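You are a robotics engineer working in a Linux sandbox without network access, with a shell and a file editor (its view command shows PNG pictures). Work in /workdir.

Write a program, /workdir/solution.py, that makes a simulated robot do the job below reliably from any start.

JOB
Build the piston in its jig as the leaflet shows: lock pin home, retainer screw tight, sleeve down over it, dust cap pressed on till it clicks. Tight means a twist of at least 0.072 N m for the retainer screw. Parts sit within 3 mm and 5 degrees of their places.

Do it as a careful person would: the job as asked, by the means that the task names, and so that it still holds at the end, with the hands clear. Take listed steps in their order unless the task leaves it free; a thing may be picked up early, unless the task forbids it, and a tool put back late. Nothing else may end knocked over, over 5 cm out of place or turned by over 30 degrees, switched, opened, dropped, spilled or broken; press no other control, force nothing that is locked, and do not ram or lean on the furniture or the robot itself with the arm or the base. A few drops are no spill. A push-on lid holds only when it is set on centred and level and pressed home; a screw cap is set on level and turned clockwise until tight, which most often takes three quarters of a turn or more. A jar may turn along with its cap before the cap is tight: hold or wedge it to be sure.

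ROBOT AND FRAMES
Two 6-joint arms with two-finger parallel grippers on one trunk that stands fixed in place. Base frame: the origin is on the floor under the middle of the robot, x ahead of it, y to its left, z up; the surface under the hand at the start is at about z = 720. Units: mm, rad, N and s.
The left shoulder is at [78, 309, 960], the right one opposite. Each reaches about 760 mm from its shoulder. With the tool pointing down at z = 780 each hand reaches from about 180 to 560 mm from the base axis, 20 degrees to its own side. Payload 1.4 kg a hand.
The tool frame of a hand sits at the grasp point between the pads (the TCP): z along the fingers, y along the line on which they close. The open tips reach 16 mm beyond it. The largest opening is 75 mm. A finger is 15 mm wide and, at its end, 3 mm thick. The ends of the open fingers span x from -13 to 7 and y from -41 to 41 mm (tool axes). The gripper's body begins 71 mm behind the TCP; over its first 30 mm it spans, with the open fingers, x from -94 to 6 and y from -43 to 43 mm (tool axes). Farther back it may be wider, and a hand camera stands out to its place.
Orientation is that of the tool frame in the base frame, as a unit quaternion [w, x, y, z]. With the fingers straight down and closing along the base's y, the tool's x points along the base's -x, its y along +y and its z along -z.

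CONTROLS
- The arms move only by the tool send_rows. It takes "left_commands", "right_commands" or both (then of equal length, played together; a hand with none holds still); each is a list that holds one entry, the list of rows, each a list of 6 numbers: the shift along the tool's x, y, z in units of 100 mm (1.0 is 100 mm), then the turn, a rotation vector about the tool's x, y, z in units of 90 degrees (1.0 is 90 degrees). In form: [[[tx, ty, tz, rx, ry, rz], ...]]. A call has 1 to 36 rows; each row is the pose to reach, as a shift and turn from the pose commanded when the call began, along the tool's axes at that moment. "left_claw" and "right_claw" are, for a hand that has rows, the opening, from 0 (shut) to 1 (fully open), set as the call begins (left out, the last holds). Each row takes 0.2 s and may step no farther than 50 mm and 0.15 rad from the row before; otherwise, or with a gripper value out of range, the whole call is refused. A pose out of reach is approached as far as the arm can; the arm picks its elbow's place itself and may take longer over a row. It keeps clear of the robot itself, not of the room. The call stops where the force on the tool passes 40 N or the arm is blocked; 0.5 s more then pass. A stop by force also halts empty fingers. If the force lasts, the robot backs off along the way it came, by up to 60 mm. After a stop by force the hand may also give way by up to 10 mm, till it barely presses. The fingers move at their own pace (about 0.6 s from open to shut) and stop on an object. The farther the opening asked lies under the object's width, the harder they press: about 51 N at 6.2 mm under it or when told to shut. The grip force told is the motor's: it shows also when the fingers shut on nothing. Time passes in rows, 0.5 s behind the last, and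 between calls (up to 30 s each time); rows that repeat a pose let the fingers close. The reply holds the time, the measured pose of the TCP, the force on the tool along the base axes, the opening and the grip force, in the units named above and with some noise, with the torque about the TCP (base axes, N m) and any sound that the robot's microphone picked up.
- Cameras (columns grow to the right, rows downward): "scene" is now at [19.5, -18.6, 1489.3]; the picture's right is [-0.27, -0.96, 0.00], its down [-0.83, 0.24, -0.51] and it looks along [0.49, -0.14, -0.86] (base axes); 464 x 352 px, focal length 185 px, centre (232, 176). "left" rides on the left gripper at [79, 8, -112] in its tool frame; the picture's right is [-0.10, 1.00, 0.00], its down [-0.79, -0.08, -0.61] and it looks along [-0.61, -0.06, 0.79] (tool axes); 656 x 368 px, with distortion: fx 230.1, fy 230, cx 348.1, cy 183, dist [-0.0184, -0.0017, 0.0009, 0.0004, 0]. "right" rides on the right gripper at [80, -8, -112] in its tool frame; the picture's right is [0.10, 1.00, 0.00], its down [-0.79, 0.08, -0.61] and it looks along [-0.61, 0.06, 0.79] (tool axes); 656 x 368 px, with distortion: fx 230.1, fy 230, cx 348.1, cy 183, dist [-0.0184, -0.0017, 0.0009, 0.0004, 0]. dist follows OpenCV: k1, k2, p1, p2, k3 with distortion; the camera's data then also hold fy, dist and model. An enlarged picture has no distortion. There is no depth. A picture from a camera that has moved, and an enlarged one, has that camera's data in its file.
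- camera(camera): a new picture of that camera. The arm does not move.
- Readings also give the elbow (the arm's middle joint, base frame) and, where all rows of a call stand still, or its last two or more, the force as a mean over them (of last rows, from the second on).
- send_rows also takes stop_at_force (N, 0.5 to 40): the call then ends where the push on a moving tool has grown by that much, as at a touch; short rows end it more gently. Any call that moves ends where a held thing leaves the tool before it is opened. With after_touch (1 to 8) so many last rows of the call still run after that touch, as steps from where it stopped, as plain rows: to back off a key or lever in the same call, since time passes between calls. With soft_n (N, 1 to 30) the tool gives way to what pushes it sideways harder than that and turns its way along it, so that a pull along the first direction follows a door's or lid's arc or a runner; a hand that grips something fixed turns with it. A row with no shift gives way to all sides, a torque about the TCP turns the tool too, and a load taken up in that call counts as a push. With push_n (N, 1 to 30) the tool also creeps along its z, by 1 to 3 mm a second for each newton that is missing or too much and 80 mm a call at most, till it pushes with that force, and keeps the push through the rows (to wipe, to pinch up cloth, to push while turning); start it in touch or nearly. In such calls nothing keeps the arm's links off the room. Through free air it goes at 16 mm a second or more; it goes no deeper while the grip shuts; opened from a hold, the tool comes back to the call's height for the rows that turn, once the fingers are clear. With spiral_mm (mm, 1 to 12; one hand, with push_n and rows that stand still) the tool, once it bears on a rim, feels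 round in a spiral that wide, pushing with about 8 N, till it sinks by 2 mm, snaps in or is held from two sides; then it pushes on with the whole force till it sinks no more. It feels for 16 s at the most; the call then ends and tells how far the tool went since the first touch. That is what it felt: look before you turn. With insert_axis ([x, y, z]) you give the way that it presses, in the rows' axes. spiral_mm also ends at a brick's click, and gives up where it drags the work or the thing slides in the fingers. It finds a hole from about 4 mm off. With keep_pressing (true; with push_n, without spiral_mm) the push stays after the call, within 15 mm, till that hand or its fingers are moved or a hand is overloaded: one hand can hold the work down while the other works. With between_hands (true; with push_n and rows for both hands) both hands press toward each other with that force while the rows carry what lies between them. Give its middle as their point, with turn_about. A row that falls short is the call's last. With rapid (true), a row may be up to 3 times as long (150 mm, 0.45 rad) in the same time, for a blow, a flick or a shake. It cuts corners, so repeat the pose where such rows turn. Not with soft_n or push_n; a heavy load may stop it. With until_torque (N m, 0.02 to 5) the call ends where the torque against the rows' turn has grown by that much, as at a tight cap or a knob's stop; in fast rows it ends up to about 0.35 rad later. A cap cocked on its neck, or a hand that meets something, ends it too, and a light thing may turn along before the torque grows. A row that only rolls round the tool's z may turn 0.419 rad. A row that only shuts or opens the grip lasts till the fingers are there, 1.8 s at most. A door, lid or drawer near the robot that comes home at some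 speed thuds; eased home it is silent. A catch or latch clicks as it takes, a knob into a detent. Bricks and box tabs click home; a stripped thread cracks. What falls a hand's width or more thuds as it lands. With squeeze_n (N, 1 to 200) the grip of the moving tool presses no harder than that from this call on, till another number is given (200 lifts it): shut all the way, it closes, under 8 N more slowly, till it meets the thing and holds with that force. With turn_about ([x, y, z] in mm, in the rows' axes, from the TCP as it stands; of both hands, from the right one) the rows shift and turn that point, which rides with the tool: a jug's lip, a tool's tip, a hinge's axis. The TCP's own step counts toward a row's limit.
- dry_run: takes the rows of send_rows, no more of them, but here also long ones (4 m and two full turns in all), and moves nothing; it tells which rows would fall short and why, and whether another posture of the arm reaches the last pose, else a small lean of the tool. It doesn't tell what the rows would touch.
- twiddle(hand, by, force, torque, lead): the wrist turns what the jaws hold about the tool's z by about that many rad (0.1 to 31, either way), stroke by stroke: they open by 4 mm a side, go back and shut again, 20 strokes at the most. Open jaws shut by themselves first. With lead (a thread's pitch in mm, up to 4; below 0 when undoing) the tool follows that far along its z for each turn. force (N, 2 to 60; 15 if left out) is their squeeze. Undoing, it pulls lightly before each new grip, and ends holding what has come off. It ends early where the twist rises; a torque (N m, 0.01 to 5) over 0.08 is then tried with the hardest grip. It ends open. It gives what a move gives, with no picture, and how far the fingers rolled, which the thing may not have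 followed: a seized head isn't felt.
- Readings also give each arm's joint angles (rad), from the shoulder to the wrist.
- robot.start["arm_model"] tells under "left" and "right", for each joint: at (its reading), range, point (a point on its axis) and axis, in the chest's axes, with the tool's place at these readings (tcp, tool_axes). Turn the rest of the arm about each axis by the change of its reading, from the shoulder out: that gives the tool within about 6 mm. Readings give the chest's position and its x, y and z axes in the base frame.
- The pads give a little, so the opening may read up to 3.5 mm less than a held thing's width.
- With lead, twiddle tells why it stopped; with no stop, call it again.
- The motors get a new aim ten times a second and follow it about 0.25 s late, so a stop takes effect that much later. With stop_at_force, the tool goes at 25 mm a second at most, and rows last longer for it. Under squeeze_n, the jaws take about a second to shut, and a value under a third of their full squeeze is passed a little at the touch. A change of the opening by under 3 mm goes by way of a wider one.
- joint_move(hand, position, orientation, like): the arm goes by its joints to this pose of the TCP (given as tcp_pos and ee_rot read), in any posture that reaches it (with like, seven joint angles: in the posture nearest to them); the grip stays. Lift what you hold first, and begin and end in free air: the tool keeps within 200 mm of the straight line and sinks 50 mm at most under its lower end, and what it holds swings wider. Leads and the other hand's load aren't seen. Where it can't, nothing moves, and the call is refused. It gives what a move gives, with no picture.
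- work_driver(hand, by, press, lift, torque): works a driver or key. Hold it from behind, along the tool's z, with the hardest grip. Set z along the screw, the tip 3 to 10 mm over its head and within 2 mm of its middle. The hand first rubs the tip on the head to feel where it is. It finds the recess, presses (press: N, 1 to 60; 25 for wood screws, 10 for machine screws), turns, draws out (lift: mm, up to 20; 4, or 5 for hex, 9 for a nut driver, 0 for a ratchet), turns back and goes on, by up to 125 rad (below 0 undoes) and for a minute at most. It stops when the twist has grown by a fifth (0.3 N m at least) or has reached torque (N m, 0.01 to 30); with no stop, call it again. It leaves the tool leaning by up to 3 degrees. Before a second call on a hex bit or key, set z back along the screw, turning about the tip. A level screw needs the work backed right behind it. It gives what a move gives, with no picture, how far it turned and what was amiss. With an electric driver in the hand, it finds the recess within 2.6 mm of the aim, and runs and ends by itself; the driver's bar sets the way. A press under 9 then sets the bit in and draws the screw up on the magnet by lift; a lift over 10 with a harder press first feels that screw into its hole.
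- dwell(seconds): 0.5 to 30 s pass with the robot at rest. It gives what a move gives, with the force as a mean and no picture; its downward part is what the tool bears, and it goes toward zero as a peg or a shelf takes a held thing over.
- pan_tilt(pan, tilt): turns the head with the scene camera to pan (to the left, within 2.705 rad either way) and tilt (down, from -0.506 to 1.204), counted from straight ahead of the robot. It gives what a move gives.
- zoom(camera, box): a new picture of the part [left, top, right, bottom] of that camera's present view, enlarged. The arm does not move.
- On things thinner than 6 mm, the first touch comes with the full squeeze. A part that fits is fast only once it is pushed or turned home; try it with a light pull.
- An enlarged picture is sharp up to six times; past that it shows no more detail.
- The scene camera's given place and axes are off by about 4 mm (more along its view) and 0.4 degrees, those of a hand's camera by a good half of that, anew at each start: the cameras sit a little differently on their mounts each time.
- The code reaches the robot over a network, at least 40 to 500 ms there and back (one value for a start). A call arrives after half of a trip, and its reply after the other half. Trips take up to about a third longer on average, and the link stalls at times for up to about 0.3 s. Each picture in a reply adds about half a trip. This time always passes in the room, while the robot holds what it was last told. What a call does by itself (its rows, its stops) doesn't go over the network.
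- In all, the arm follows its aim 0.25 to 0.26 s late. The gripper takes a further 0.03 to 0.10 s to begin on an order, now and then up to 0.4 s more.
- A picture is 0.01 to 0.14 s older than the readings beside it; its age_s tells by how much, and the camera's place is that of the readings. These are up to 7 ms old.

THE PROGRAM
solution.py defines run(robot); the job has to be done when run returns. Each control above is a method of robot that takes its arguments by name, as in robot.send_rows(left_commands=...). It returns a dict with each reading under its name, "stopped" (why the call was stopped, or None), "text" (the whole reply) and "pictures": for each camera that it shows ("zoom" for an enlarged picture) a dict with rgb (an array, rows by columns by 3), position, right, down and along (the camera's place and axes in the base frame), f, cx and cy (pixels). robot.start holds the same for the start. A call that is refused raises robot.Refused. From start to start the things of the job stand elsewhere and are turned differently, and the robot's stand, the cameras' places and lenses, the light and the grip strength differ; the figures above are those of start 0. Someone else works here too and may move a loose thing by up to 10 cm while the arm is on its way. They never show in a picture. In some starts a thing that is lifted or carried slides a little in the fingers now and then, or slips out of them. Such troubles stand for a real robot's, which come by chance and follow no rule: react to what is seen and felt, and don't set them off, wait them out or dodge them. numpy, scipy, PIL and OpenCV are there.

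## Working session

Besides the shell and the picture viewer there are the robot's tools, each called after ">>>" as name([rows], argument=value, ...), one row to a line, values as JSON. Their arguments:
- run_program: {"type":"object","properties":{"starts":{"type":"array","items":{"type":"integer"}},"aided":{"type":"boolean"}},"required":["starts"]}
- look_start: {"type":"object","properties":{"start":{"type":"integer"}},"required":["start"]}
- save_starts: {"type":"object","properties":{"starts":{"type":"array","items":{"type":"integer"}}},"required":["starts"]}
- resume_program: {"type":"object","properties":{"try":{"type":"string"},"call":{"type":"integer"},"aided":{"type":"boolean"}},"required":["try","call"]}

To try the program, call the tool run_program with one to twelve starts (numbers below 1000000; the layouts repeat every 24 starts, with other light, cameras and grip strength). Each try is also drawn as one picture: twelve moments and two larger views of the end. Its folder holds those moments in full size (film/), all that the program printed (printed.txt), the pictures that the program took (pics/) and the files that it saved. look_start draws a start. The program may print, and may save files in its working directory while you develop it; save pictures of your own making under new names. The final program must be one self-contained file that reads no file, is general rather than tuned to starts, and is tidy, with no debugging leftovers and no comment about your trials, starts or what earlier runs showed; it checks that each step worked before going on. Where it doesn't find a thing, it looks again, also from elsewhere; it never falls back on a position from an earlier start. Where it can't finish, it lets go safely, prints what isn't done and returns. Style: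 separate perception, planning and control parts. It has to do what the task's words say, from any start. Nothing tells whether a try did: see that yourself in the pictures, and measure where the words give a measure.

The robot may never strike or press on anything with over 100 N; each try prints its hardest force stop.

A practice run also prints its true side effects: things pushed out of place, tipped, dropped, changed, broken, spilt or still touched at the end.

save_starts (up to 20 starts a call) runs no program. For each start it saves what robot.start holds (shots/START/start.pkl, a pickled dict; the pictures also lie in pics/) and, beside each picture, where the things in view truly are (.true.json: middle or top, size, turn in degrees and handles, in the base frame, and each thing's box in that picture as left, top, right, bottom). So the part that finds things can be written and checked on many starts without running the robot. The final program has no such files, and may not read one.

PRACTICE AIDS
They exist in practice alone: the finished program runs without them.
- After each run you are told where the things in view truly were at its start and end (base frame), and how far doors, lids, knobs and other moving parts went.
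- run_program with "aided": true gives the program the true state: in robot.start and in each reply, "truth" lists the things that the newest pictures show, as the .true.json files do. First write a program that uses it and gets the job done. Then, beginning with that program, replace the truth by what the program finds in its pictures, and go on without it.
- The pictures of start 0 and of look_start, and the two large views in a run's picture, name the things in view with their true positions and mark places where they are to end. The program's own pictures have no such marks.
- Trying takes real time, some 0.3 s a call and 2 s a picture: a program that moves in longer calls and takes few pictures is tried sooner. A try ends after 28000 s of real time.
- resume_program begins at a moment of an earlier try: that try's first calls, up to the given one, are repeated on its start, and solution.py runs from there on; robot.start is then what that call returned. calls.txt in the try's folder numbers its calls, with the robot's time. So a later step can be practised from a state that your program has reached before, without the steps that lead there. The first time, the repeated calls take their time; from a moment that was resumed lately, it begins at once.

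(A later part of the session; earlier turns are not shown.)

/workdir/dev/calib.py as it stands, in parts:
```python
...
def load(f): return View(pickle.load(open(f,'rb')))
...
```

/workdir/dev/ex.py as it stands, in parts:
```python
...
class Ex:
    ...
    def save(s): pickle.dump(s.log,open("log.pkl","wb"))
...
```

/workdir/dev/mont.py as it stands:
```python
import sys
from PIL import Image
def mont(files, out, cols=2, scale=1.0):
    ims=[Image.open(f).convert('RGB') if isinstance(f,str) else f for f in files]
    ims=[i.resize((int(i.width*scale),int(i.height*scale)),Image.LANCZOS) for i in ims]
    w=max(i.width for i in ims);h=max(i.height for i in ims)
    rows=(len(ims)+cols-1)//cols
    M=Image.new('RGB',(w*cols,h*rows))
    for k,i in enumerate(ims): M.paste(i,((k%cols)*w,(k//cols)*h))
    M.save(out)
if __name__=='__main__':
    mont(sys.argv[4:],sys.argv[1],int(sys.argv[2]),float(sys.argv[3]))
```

>>> run_program(starts=[0,1,2,3,4,5,6,7,8,9,10,11], aided=true)

```text
start 0: the program ran to its end; ended at 7 s after 12 calls; force stops 0; side effects: none; picture: runs/015_start0/film.png
truly, at the start (base frame, mm): piston rod middle [392.0, -110.0, 741.0], turned 134.0 degrees; lock pin middle [450.0, 129.0, 729.0], turned -172.0 degrees; cup seal middle [421.0, -346.0, 745.0], turned -57.0 degrees; cup retainer middle [465.0, -413.0, 745.0], turned -57.0 degrees; flanged sleeve middle [620.0, 140.0, 746.0], turned -94.0 degrees; retainer screw middle [528.0, -54.0, 728.0], turned 20.0 degrees; dust cap middle [557.0, 221.0, 730.0], turned 96.0 degrees; white seal board middle [435.0, -367.0, 733.0], turned -57.0 degrees; electric cross screwdriver middle [599.0, -400.0, 879.0], turned -90.0 degrees; way bar (green end pushed in: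 it drives in; red: o middle [594.0, -400.0, 828.0], slid to 5.0 (shut -5.0, open 5.0); piston fork middle [580.0, 50.0, 758.0], turned -90.0 degrees
truly, at the end (base frame, mm): piston rod middle [392.0, -110.0, 741.0], turned 134.0 degrees; lock pin middle [450.0, 129.0, 729.0], turned -172.0 degrees; cup seal middle [421.0, -346.0, 745.0], turned -57.0 degrees; cup retainer middle [465.0, -413.0, 745.0], turned -57.0 degrees; flanged sleeve middle [620.0, 140.0, 746.0], turned -94.0 degrees; retainer screw middle [528.0, -54.0, 728.0], turned 20.0 degrees; dust cap middle [557.0, 221.0, 730.0], turned 96.0 degrees; white seal board middle [435.0, -367.0, 733.0], turned -57.0 degrees; electric cross screwdriver middle [599.0, -400.0, 879.0], turned -90.0 degrees; way bar (green end pushed in: it drives in; red: o middle [594.0, -400.0, 828.0], slid to 5.0 (shut -5.0, open 5.0); electric cross screwdriver shaft middle [600.0, -400.0, 775.0], turned to -0.0 degrees (shut 0.0, open 360.0)
truly, parts that move: way bar (green end pushed in: it drives in; red: o slides from -5 (shut) to 5 (open) mm: 5 at the start, 5 to 5 on the way, 5 at the end; electric cross screwdriver shaft turns from 0 (shut) to 360 (open) degrees: -0 at the start, -0 to -0 on the way, -0 at the end
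[[368. 246.]
 [124. 245.]
 [328. 140.]
 [156. 140.]]

start 1: the program ran to its end; ended at 9 s after 12 calls; force stops 0; side effects: none; picture: runs/015_start1/film.png
truly, at the start (base frame, mm): piston rod middle [452.0, -198.0, 736.0], turned 14.0 degrees; lock pin middle [430.0, -258.0, 729.0], turned 67.0 degrees; cup seal middle [465.0, -397.0, 745.0], turned -69.0 degrees; cup retainer middle [493.0, -472.0, 745.0], turned -69.0 degrees; flanged sleeve middle [462.0, 113.0, 746.0], turned -157.0 degrees; dust cap middle [430.0, -25.0, 730.0], turned 72.0 degrees; white seal board middle [474.0, -420.0, 733.0], turned -69.0 degrees; electric cross screwdriver middle [649.0, -450.0, 879.0], turned -90.0 degrees
truly, at the end (base frame, mm): piston rod middle [452.0, -198.0, 736.0], turned 14.0 degrees; lock pin middle [430.0, -258.0, 729.0], turned 67.0 degrees; cup seal middle [465.0, -397.0, 745.0], turned -69.0 degrees; cup retainer middle [493.0, -472.0, 745.0], turned -69.0 degrees; flanged sleeve middle [462.0, 113.0, 746.0], turned -157.0 degrees; dust cap middle [430.0, -25.0, 730.0], turned 72.0 degrees; white seal board middle [474.0, -420.0, 733.0], turned -69.0 degrees; electric cross screwdriver middle [649.0, -450.0, 879.0], turned -90.0 degrees; electric cross screwdriver shaft middle [650.0, -450.0, 775.0], turned to -0.0 degrees (shut 0.0, open 360.0)
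truly, parts that move: electric cross screwdriver shaft turns from 0 (shut) to 360 (open) degrees: -0 at the start, -0 to -0 on the way, -0 at the end; way bar (green end pushed in: it drives in; red: o slides from -5 (shut) to 5 (open) mm: 5 at the start, 5 to 5 on the way, 5 at the end
[[396. 260.]
 [101. 261.]
 [348. 133.]
 [139. 133.]]

start 2: the program ran to its end; ended at 8 s after 12 calls; force stops 0; side effects: none; picture: runs/015_start2/film.png
truly, at the start (base frame, mm): piston rod middle [633.0, -2.0, 741.0], turned 125.0 degrees; lock pin middle [550.0, 127.0, 729.0], turned 91.0 degrees; cup seal middle [412.0, -380.0, 745.0], turned -120.0 degrees; cup retainer middle [372.0, -449.0, 745.0], turned -120.0 degrees; flanged sleeve middle [540.0, 279.0, 746.0], turned -120.0 degrees; retainer screw middle [427.0, -265.0, 728.0], turned -9.0 degrees; dust cap middle [248.0, -12.0, 730.0], turned -77.0 degrees; electric cross screwdriver middle [549.0, -400.0, 879.0], turned -90.0 degrees; white seal board middle [400.0, -401.0, 733.0], turned -120.0 degrees; electric cross screwdriver shaft middle [550.0, -400.0, 775.0], turned to -0.0 degrees (shut 0.0, open 360.0); piston fork middle [530.0, 50.0, 758.0], turned -90.0 degrees
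truly, at the end (base frame, mm): piston rod middle [633.0, -2.0, 741.0], turned 125.0 degrees; lock pin middle [550.0, 127.0, 729.0], turned 91.0 degrees; cup seal middle [412.0, -380.0, 745.0], turned -120.0 degrees; cup retainer middle [372.0, -449.0, 745.0], turned -120.0 degrees; flanged sleeve middle [540.0, 279.0, 746.0], turned -120.0 degrees; retainer screw middle [427.0, -265.0, 728.0], turned -9.0 degrees; dust cap middle [248.0, -12.0, 730.0], turned -77.0 degrees; white seal board middle [400.0, -401.0, 733.0], turned -120.0 degrees; electric cross screwdriver middle [549.0, -400.0, 879.0], turned -90.0 degrees; way bar (green end pushed in: it drives in; red: o middle [544.0, -400.0, 828.0], slid to 5.0 (shut -5.0, open 5.0); electric cross screwdriver shaft middle [550.0, -400.0, 775.0], turned to -0.0 degrees (shut 0.0, open 360.0)
truly, parts that move: electric cross screwdriver shaft turns from 0 (shut) to 360 (open) degrees: -0 at the start, -0 to -0 on the way, -0 at the end; way bar (green end pushed in: it drives in; red: o slides from -5 (shut) to 5 (open) mm: 5 at the start, 5 to 5 on the way, 5 at the end
[[386. 255.]
 [109. 256.]
 [340. 136.]
 [145. 136.]]

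start 3: the program ran to its end; ended at 5 s after 12 calls; force stops 0; side effects: none; picture: runs/015_start3/film.png
truly, at the start (base frame, mm): piston rod middle [428.0, 29.0, 739.0], turned -142.0 degrees; lock pin middle [393.0, -13.0, 729.0], turned 160.0 degrees; cup seal middle [458.0, -172.0, 745.0], turned -82.0 degrees; cup retainer middle [469.0, -251.0, 745.0], turned -82.0 degrees; flanged sleeve middle [315.0, 54.0, 746.0], turned 95.0 degrees; retainer screw middle [298.0, -9.0, 728.0], turned -170.0 degrees; dust cap middle [627.0, 117.0, 730.0], turned -73.0 degrees; white seal board middle [461.0, -196.0, 733.0], turned -82.0 degrees; electric cross screwdriver middle [599.0, -200.0, 879.0], turned -90.0 degrees; way bar (green end pushed in: it drives in; red: o middle [594.0, -200.0, 828.0], slid to 5.0 (shut -5.0, open 5.0); electric cross screwdriver shaft middle [600.0, -200.0, 775.0], turned to -0.0 degrees (shut 0.0, open 360.0); piston fork middle [580.0, 250.0, 758.0], turned -90.0 degrees
truly, at the end (base frame, mm): piston rod middle [428.0, 29.0, 739.0], turned -142.0 degrees; lock pin middle [393.0, -13.0, 729.0], turned 160.0 degrees; cup seal middle [458.0, -172.0, 745.0], turned -82.0 degrees; cup retainer middle [469.0, -251.0, 745.0], turned -82.0 degrees; flanged sleeve middle [315.0, 54.0, 746.0], turned 95.0 degrees; retainer screw middle [298.0, -9.0, 728.0], turned -170.0 degrees; dust cap middle [627.0, 117.0, 730.0], turned -73.0 degrees; white seal board middle [461.0, -196.0, 733.0], turned -82.0 degrees; electric cross screwdriver middle [599.0, -200.0, 879.0], turned -90.0 degrees; way bar (green end pushed in: it drives in; red: o middle [594.0, -200.0, 828.0], slid to 5.0 (shut -5.0, open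 5.0); piston fork middle [580.0, 250.0, 758.0], turned -90.0 degrees; electric cross screwdriver shaft middle [600.0, -200.0, 775.0], turned to -0.0 degrees (shut 0.0, open 360.0)
truly, parts that move: way bar (green end pushed in: it drives in; red: o slides from -5 (shut) to 5 (open) mm: 5 at the start, 5 to 5 on the way, 5 at the end; electric cross screwdriver shaft turns from 0 (shut) to 360 (open) degrees: -0 at the start, -0 to -0 on the way, -0 at the end
[[365. 244.]
 [126. 244.]
 [326. 140.]
 [157. 141.]]

start 4: the program ran to its end; ended at 7 s after 12 calls; force stops 0; side effects: none; picture: runs/015_start4/film.png
truly, at the start (base frame, mm): piston rod middle [714.0, 178.0, 741.0], turned -143.0 degrees; lock pin middle [397.0, -10.0, 729.0], turned -172.0 degrees; cup seal middle [416.0, -287.0, 745.0], turned -97.0 degrees; cup retainer middle [407.0, -366.0, 745.0], turned -97.0 degrees; flanged sleeve middle [473.0, 316.0, 746.0], turned -46.0 degrees; retainer screw middle [522.0, -408.0, 728.0], turned 131.0 degrees; dust cap middle [468.0, 115.0, 730.0], turned 26.0 degrees; white seal board middle [413.0, -312.0, 733.0], turned -97.0 degrees; electric cross screwdriver middle [599.0, -350.0, 879.0], turned -90.0 degrees; way bar (green end pushed in: it drives in; red: o middle [594.0, -350.0, 828.0], slid to 5.0 (shut -5.0, open 5.0); electric cross screwdriver shaft middle [600.0, -350.0, 775.0], turned to -0.0 degrees (shut 0.0, open 360.0)
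truly, at the end (base frame, mm): piston rod middle [714.0, 178.0, 741.0], turned -143.0 degrees; lock pin middle [397.0, -10.0, 729.0], turned -172.0 degrees; cup seal middle [416.0, -287.0, 745.0], turned -97.0 degrees; cup retainer middle [407.0, -366.0, 745.0], turned -97.0 degrees; flanged sleeve middle [473.0, 316.0, 746.0], turned -46.0 degrees; retainer screw middle [522.0, -408.0, 728.0], turned 131.0 degrees; dust cap middle [468.0, 115.0, 730.0], turned 26.0 degrees; white seal board middle [413.0, -312.0, 733.0], turned -97.0 degrees; electric cross screwdriver middle [599.0, -350.0, 879.0], turned -90.0 degrees; way bar (green end pushed in: it drives in; red: o middle [594.0, -350.0, 828.0], slid to 5.0 (shut -5.0, open 5.0); electric cross screwdriver shaft middle [600.0, -350.0, 775.0], turned to -0.0 degrees (shut 0.0, open 360.0)
truly, parts that move: way bar (green end pushed in: it drives in; red: o slides from -5 (shut) to 5 (open) mm: 5 at the start, 5 to 5 on the way, 5 at the end; electric cross screwdriver shaft turns from 0 (shut) to 360 (open) degrees: -0 at the start, -0 to -0 on the way, -0 at the end
[[382. 253.]
 [113. 253.]
 [337. 137.]
 [148. 137.]]

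start 5: the program ran to its end; ended at 7 s after 12 calls; force stops 0; side effects: none; picture: runs/015_start5/film.png
truly, at the start (base frame, mm): piston rod middle [572.0, -141.0, 741.0], turned -155.0 degrees; lock pin middle [378.0, -38.0, 731.0], turned -34.0 degrees; cup seal middle [424.0, -391.0, 745.0], turned -67.0 degrees; cup retainer middle [455.0, -465.0, 745.0], turned -67.0 degrees; flanged sleeve middle [395.0, 120.0, 746.0], turned 153.0 degrees; retainer screw middle [301.0, -193.0, 728.0], turned 20.0 degrees; dust cap middle [573.0, 170.0, 730.0], turned -87.0 degrees; electric cross screwdriver middle [549.0, -400.0, 879.0], turned -90.0 degrees; white seal board middle [434.0, -414.0, 733.0], turned -67.0 degrees; piston fork middle [530.0, 50.0, 758.0], turned -90.0 degrees
truly, at the end (base frame, mm): piston rod middle [572.0, -141.0, 741.0], turned -155.0 degrees; lock pin middle [378.0, -38.0, 731.0], turned -34.0 degrees; cup seal middle [424.0, -391.0, 745.0], turned -67.0 degrees; cup retainer middle [455.0, -465.0, 745.0], turned -67.0 degrees; flanged sleeve middle [395.0, 120.0, 746.0], turned 153.0 degrees; retainer screw middle [301.0, -193.0, 728.0], turned 20.0 degrees; dust cap middle [573.0, 170.0, 730.0], turned -87.0 degrees; electric cross screwdriver middle [549.0, -400.0, 879.0], turned -90.0 degrees; white seal board middle [434.0, -414.0, 733.0], turned -67.0 degrees; way bar (green end pushed in: it drives in; red: o middle [544.0, -400.0, 828.0], slid to 5.0 (shut -5.0, open 5.0); electric cross screwdriver shaft middle [550.0, -400.0, 775.0], turned to -0.0 degrees (shut 0.0, open 360.0)
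truly, parts that move: way bar (green end pushed in: it drives in; red: o slides from -5 (shut) to 5 (open) mm: 5 at the start, 5 to 5 on the way, 5 at the end; electric cross screwdriver shaft turns from 0 (shut) to 360 (open) degrees: -0 at the start, -0 to -0 on the way, -0 at the end
[[369. 246.]
 [123. 247.]
 [329. 140.]
 [155. 140.]]

start 6: the program ran to its end; ended at 7 s after 12 calls; force stops 0; side effects: none; picture: runs/015_start6/film.png
truly, at the start (base frame, mm): piston rod middle [519.0, -216.0, 741.0], turned -5.0 degrees; lock pin middle [343.0, -70.0, 729.0], turned 22.0 degrees; cup seal middle [295.0, -239.0, 745.0], turned -87.0 degrees; cup retainer middle [300.0, -319.0, 745.0], turned -87.0 degrees; flanged sleeve middle [327.0, 184.0, 746.0], turned -169.0 degrees; dust cap middle [570.0, 197.0, 730.0], turned -14.0 degrees; white seal board middle [297.0, -264.0, 733.0], turned -87.0 degrees; electric cross screwdriver middle [549.0, -350.0, 879.0], turned -90.0 degrees; way bar (green end pushed in: it drives in; red: o middle [544.0, -350.0, 828.0], slid to 5.0 (shut -5.0, open 5.0); electric cross screwdriver shaft middle [550.0, -350.0, 775.0], turned to -0.0 degrees (shut 0.0, open 360.0); piston fork middle [530.0, 100.0, 758.0], turned -90.0 degrees
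truly, at the end (base frame, mm): piston rod middle [519.0, -216.0, 741.0], turned -5.0 degrees; lock pin middle [343.0, -70.0, 729.0], turned 22.0 degrees; cup seal middle [295.0, -239.0, 745.0], turned -87.0 degrees; cup retainer middle [300.0, -319.0, 745.0], turned -87.0 degrees; flanged sleeve middle [327.0, 184.0, 746.0], turned -169.0 degrees; dust cap middle [570.0, 197.0, 730.0], turned -14.0 degrees; white seal board middle [297.0, -264.0, 733.0], turned -87.0 degrees; electric cross screwdriver middle [549.0, -350.0, 879.0], turned -90.0 degrees; way bar (green end pushed in: it drives in; red: o middle [544.0, -350.0, 828.0], slid to 5.0 (shut -5.0, open 5.0); electric cross screwdriver shaft middle [550.0, -350.0, 775.0], turned to -0.0 degrees (shut 0.0, open 360.0)
truly, parts that move: way bar (green end pushed in: it drives in; red: o slides from -5 (shut) to 5 (open) mm: 5 at the start, 5 to 5 on the way, 5 at the end; electric cross screwdriver shaft turns from 0 (shut) to 360 (open) degrees: -0 at the start, -0 to -0 on the way, -0 at the end
[[401. 263.]
 [ 98. 263.]
 [351. 132.]
 [137. 132.]]

start 7: the program ran to its end; ended at 6 s after 12 calls; force stops 0; side effects: none; picture: runs/015_start7/film.png
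truly, at the start (base frame, mm): piston rod middle [502.0, 196.0, 741.0], turned -1.0 degrees; lock pin middle [640.0, -88.0, 729.0], turned -47.0 degrees; cup seal middle [429.0, -375.0, 745.0], turned -117.0 degrees; cup retainer middle [392.0, -446.0, 745.0], turned -117.0 degrees; flanged sleeve middle [395.0, -154.0, 746.0], turned -60.0 degrees; retainer screw middle [459.0, -54.0, 728.0], turned 104.0 degrees; dust cap middle [295.0, 48.0, 730.0], turned -81.0 degrees; white seal board middle [417.0, -398.0, 733.0], turned -117.0 degrees; electric cross screwdriver middle [599.0, -400.0, 879.0], turned -90.0 degrees
truly, at the end (base frame, mm): piston rod middle [502.0, 196.0, 741.0], turned -1.0 degrees; lock pin middle [640.0, -88.0, 729.0], turned -47.0 degrees; cup seal middle [429.0, -375.0, 745.0], turned -117.0 degrees; cup retainer middle [392.0, -446.0, 745.0], turned -117.0 degrees; flanged sleeve middle [395.0, -154.0, 746.0], turned -60.0 degrees; retainer screw middle [459.0, -54.0, 728.0], turned 104.0 degrees; dust cap middle [295.0, 48.0, 730.0], turned -81.0 degrees; white seal board middle [417.0, -398.0, 733.0], turned -117.0 degrees; electric cross screwdriver middle [599.0, -400.0, 879.0], turned -90.0 degrees; way bar (green end pushed in: it drives in; red: o middle [594.0, -400.0, 828.0], slid to 5.0 (shut -5.0, open 5.0)
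truly, parts that move: way bar (green end pushed in: it drives in; red: o slides from -5 (shut) to 5 (open) mm: 5 at the start, 5 to 5 on the way, 5 at the end; electric cross screwdriver shaft turns from 0 (shut) to 360 (open) degrees: -0 at the start, -0 to -0 on the way, -0 at the end
[[391. 258.]
 [105. 259.]
 [344. 134.]
 [142. 134.]]

start 8: the program ran to its end; ended at 9 s after 12 calls; force stops 0; side effects: none; picture: runs/015_start8/film.png
truly, at the start (base frame, mm): piston rod middle [411.0, -120.0, 741.0], turned 59.0 degrees; lock pin middle [279.0, 3.0, 729.0], turned -142.0 degrees; cup seal middle [491.0, -382.0, 745.0], turned -104.0 degrees; cup retainer middle [471.0, -460.0, 745.0], turned -104.0 degrees; flanged sleeve middle [607.0, -59.0, 746.0], turned -84.0 degrees; dust cap middle [344.0, 227.0, 730.0], turned 65.0 degrees; white seal board middle [484.0, -407.0, 733.0], turned -104.0 degrees; piston fork middle [580.0, 50.0, 758.0], turned -90.0 degrees; electric cross screwdriver middle [599.0, -400.0, 879.0], turned -90.0 degrees; way bar (green end pushed in: it drives in; red: o middle [594.0, -400.0, 828.0], slid to 5.0 (shut -5.0, open 5.0); electric cross screwdriver shaft middle [600.0, -400.0, 775.0], turned to -0.0 degrees (shut 0.0, open 360.0)
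truly, at the end (base frame, mm): piston rod middle [411.0, -120.0, 741.0], turned 59.0 degrees; lock pin middle [279.0, 3.0, 729.0], turned -142.0 degrees; cup seal middle [491.0, -382.0, 745.0], turned -104.0 degrees; cup retainer middle [471.0, -460.0, 745.0], turned -104.0 degrees; flanged sleeve middle [607.0, -59.0, 746.0], turned -84.0 degrees; dust cap middle [344.0, 227.0, 730.0], turned 65.0 degrees; white seal board middle [484.0, -407.0, 733.0], turned -104.0 degrees; electric cross screwdriver middle [599.0, -400.0, 879.0], turned -90.0 degrees; way bar (green end pushed in: it drives in; red: o middle [594.0, -400.0, 828.0], slid to 5.0 (shut -5.0, open 5.0); electric cross screwdriver shaft middle [600.0, -400.0, 775.0], turned to -0.0 degrees (shut 0.0, open 360.0)
truly, parts that move: way bar (green end pushed in: it drives in; red: o slides from -5 (shut) to 5 (open) mm: 5 at the start, 5 to 5 on the way, 5 at the end; electric cross screwdriver shaft turns from 0 (shut) to 360 (open) degrees: -0 at the start, -0 to -0 on the way, -0 at the end
[[382. 254.]
 [113. 253.]
 [338. 137.]
 [148. 137.]]

start 9: the program ran to its end; ended at 5 s after 12 calls; force stops 0; side effects: none; picture: runs/015_start9/film.png
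truly, at the start (base frame, mm): piston rod middle [288.0, -153.0, 741.0], turned -171.0 degrees; lock pin middle [618.0, -252.0, 729.0], turned 0.0 degrees; cup seal middle [397.0, -331.0, 745.0], turned -123.0 degrees; cup retainer middle [353.0, -398.0, 745.0], turned -123.0 degrees; flanged sleeve middle [476.0, 73.0, 746.0], turned -77.0 degrees; retainer screw middle [406.0, -43.0, 728.0], turned 14.0 degrees; dust cap middle [622.0, 143.0, 730.0], turned 71.0 degrees; white seal board middle [383.0, -352.0, 733.0], turned -123.0 degrees; electric cross screwdriver middle [599.0, -400.0, 879.0], turned -90.0 degrees; way bar (green end pushed in: it drives in; red: o middle [594.0, -400.0, 828.0], slid to 5.0 (shut -5.0, open 5.0); electric cross screwdriver shaft middle [600.0, -400.0, 775.0], turned to -0.0 degrees (shut 0.0, open 360.0); piston fork middle [580.0, 50.0, 758.0], turned -90.0 degrees
truly, at the end (base frame, mm): piston rod middle [288.0, -153.0, 741.0], turned -171.0 degrees; lock pin middle [618.0, -252.0, 729.0], turned 0.0 degrees; cup seal middle [397.0, -331.0, 745.0], turned -123.0 degrees; cup retainer middle [353.0, -398.0, 745.0], turned -123.0 degrees; flanged sleeve middle [476.0, 73.0, 746.0], turned -77.0 degrees; retainer screw middle [406.0, -43.0, 728.0], turned 14.0 degrees; dust cap middle [622.0, 143.0, 730.0], turned 71.0 degrees; white seal board middle [383.0, -352.0, 733.0], turned -123.0 degrees; electric cross screwdriver middle [599.0, -400.0, 879.0], turned -90.0 degrees; way bar (green end pushed in: it drives in; red: o middle [594.0, -400.0, 828.0], slid to 5.0 (shut -5.0, open 5.0); electric cross screwdriver shaft middle [600.0, -400.0, 775.0], turned to -0.0 degrees (shut 0.0, open 360.0)
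truly, parts that move: way bar (green end pushed in: it drives in; red: o slides from -5 (shut) to 5 (open) mm: 5 at the start, 5 to 5 on the way, 5 at the end; electric cross screwdriver shaft turns from 0 (shut) to 360 (open) degrees: -0 at the start, -0 to -0 on the way, -0 at the end
[[392. 259.]
 [105. 258.]
 [345. 134.]
 [142. 134.]]

start 10: the program ran to its end; ended at 4 s after 12 calls; force stops 0; side effects: none; picture: runs/015_start10/film.png
truly, at the start (base frame, mm): piston rod middle [246.0, 124.0, 741.0], turned -7.0 degrees; lock pin middle [568.0, -62.0, 729.0], turned -8.0 degrees; cup seal middle [399.0, -215.0, 745.0], turned -108.0 degrees; cup retainer middle [373.0, -291.0, 745.0], turned -108.0 degrees; flanged sleeve middle [363.0, 294.0, 746.0], turned -127.0 degrees; dust cap middle [646.0, 360.0, 730.0], turned 134.0 degrees; piston fork middle [530.0, 200.0, 758.0], turned -90.0 degrees; electric cross screwdriver middle [549.0, -250.0, 879.0], turned -90.0 degrees; white seal board middle [391.0, -239.0, 733.0], turned -108.0 degrees; way bar (green end pushed in: it drives in; red: o middle [544.0, -250.0, 828.0], slid to 5.0 (shut -5.0, open 5.0); electric cross screwdriver shaft middle [550.0, -250.0, 775.0], turned to -0.0 degrees (shut 0.0, open 360.0)
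truly, at the end (base frame, mm): piston rod middle [246.0, 124.0, 741.0], turned -7.0 degrees; lock pin middle [568.0, -62.0, 729.0], turned -8.0 degrees; cup seal middle [399.0, -215.0, 745.0], turned -108.0 degrees; cup retainer middle [373.0, -291.0, 745.0], turned -108.0 degrees; flanged sleeve middle [363.0, 294.0, 746.0], turned -127.0 degrees; dust cap middle [646.0, 360.0, 730.0], turned 134.0 degrees; white seal board middle [391.0, -239.0, 733.0], turned -108.0 degrees; electric cross screwdriver middle [549.0, -250.0, 879.0], turned -90.0 degrees; way bar (green end pushed in: it drives in; red: o middle [544.0, -250.0, 828.0], slid to 5.0 (shut -5.0, open 5.0); electric cross screwdriver shaft middle [550.0, -250.0, 775.0], turned to -0.0 degrees (shut 0.0, open 360.0); piston fork middle [530.0, 200.0, 758.0], turned -90.0 degrees
truly, parts that move: way bar (green end pushed in: it drives in; red: o slides from -5 (shut) to 5 (open) mm: 5 at the start, 5 to 5 on the way, 5 at the end; electric cross screwdriver shaft turns from 0 (shut) to 360 (open) degrees: -0 at the start, -0 to -0 on the way, -0 at the end
[[380. 252.]
 [114. 253.]
 [336. 137.]
 [149. 137.]]

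start 11: the program ran to its end; ended at 7 s after 12 calls; force stops 0; side effects: none; picture: runs/015_start11/film.png
truly, at the start (base frame, mm): piston rod middle [577.0, 287.0, 741.0], turned 178.0 degrees; lock pin middle [588.0, -103.0, 729.0], turned 20.0 degrees; cup seal middle [438.0, -317.0, 745.0], turned -54.0 degrees; cup retainer middle [485.0, -382.0, 745.0], turned -54.0 degrees; flanged sleeve middle [541.0, 208.0, 746.0], turned -81.0 degrees; retainer screw middle [484.0, -209.0, 728.0], turned -90.0 degrees; dust cap middle [361.0, 222.0, 730.0], turned 54.0 degrees; white seal board middle [453.0, -338.0, 733.0], turned -54.0 degrees; electric cross screwdriver middle [599.0, -350.0, 879.0], turned -90.0 degrees; way bar (green end pushed in: it drives in; red: o middle [594.0, -350.0, 828.0], slid to 5.0 (shut -5.0, open 5.0); electric cross screwdriver shaft middle [600.0, -350.0, 775.0], turned to -0.0 degrees (shut 0.0, open 360.0)
truly, at the end (base frame, mm): piston rod middle [577.0, 287.0, 741.0], turned 178.0 degrees; lock pin middle [588.0, -103.0, 729.0], turned 20.0 degrees; cup seal middle [438.0, -317.0, 745.0], turned -54.0 degrees; cup retainer middle [485.0, -382.0, 745.0], turned -54.0 degrees; flanged sleeve middle [541.0, 208.0, 746.0], turned -81.0 degrees; retainer screw middle [484.0, -209.0, 728.0], turned -90.0 degrees; dust cap middle [361.0, 222.0, 730.0], turned 54.0 degrees; white seal board middle [453.0, -338.0, 733.0], turned -54.0 degrees; electric cross screwdriver middle [599.0, -350.0, 879.0], turned -90.0 degrees; way bar (green end pushed in: it drives in; red: o middle [594.0, -350.0, 828.0], slid to 5.0 (shut -5.0, open 5.0); electric cross screwdriver shaft middle [600.0, -350.0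, 775.0], turned to -0.0 degrees (shut 0.0, open 360.0)
truly, parts that move: way bar (green end pushed in: it drives in; red: o slides from -5 (shut) to 5 (open) mm: 5 at the start, 5 to 5 on the way, 5 at the end; electric cross screwdriver shaft turns from 0 (shut) to 360 (open) degrees: -0 at the start, -0 to -0 on the way, -0 at the end
[[360. 242.]
 [130. 242.]
 [322. 142.]
 [160. 142.]]
```

```bash
cd /workdir/dev; cat > t1.py <<'E'
import pickle,numpy as np
from PIL import Image
from mont import mont
np.set_printoptions(precision=2,suppress=True,linewidth=170)
ims=[]
for s in range(12):
    d=pickle.load(open(f'../runs/015_start{s}/survey.pkl','rb')); t=d['tiles']
    M=np.vstack([np.hstack([x['rgb'] for x in t[i:i+3]]) for i in (0,3)]); ims.append(Image.fromarray(M))
    def mat(im):
        p=im.reshape(-1,3).astype(float); g=p[(p[:,1]>p[:,0]*1.2)&(p[:,1]>p[:,2]*1.05)]; return np.median(g,0)
    print(s,[mat(x['rgb']).astype(int).tolist() for x in t[1::3]],mat(d['left']['rgb']),mat(d['right']['rgb']),round(d['scene']['f']),round(d['start']['pictures']['left']['f']),round(d['start']['pictures']['right']['f']),d['start']['pictures']['right']['cx'])
print([(x['rgb'].shape,x['f'],x['cx'],x['cy']) for x in t],d['scene']['f'],d['scene']['cx'],d['left']['f'],d['left']['cx'],d['left']['cy'],d['left']['rgb'].shape)
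ims[6].save('/tmp/a.png'); mont([ims[i] for i in (1,3,8,10)],'/tmp/b.png',2,0.6)
E
python3 t1.py
```

```text
0 [[49, 76, 56], [49, 77, 57]] [57. 88. 62.] [54. 82. 58.] 185 230 230 348.1
1 [[53, 82, 60], [56, 84, 63]] [57. 90. 67.] [55. 88. 65.] 225 230 230 348.1
2 [[47, 78, 59], [50, 82, 64]] [44. 75. 57.] [52. 85. 66.] 211 230 230 348.1
3 [[48, 80, 62], [50, 82, 64]] [55. 90. 71.] [52. 87. 68.] 183 230 230 348.1
4 [[46, 80, 65], [50, 86, 71]] [57. 92. 74.] [49. 83. 68.] 205 230 230 348.1
5 [[57, 89, 65], [59, 91, 67]] [52. 80. 57.] [61. 94. 69.] 188 230 230 348.1
6 [[49, 82, 61], [51, 84, 63]] [60. 96. 72.] [60. 95. 71.] 231 230 230 348.1
7 [[46, 76, 58], [48, 78, 62]] [49. 84. 69.] [43. 76. 62.] 218 230 230 348.1
8 [[52, 83, 61], [56, 88, 66]] [57. 92. 70.] [54. 95. 75.] 205 230 230 348.1
9 [[57, 87, 64], [60, 90, 67]] [59. 90. 66.] [56. 87. 66.] 219 230 230 348.1
10 [[47, 76, 57], [48, 77, 59]] [54. 80. 59.] [46. 74. 57.] 203 230 230 348.1
11 [[49, 80, 60], [52, 84, 64]] [53. 86. 65.] [ 72. 111.  85.] 175 230 230 348.1
[((352, 464, 3), 934.6, 608.0, 352.0), ((352, 464, 3), 934.6, 144.0, 352.0), ((352, 464, 3), 934.6, -320.0, 352.0), ((352, 464, 3), 934.6, 608.0, 0.0), ((352, 464, 3), 934.6, 144.0, 0.0), ((352, 464, 3), 934.6, -320.0, 0.0)] 175.2 232.0 681.3 328.5 210.6 (373, 656, 3)
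```

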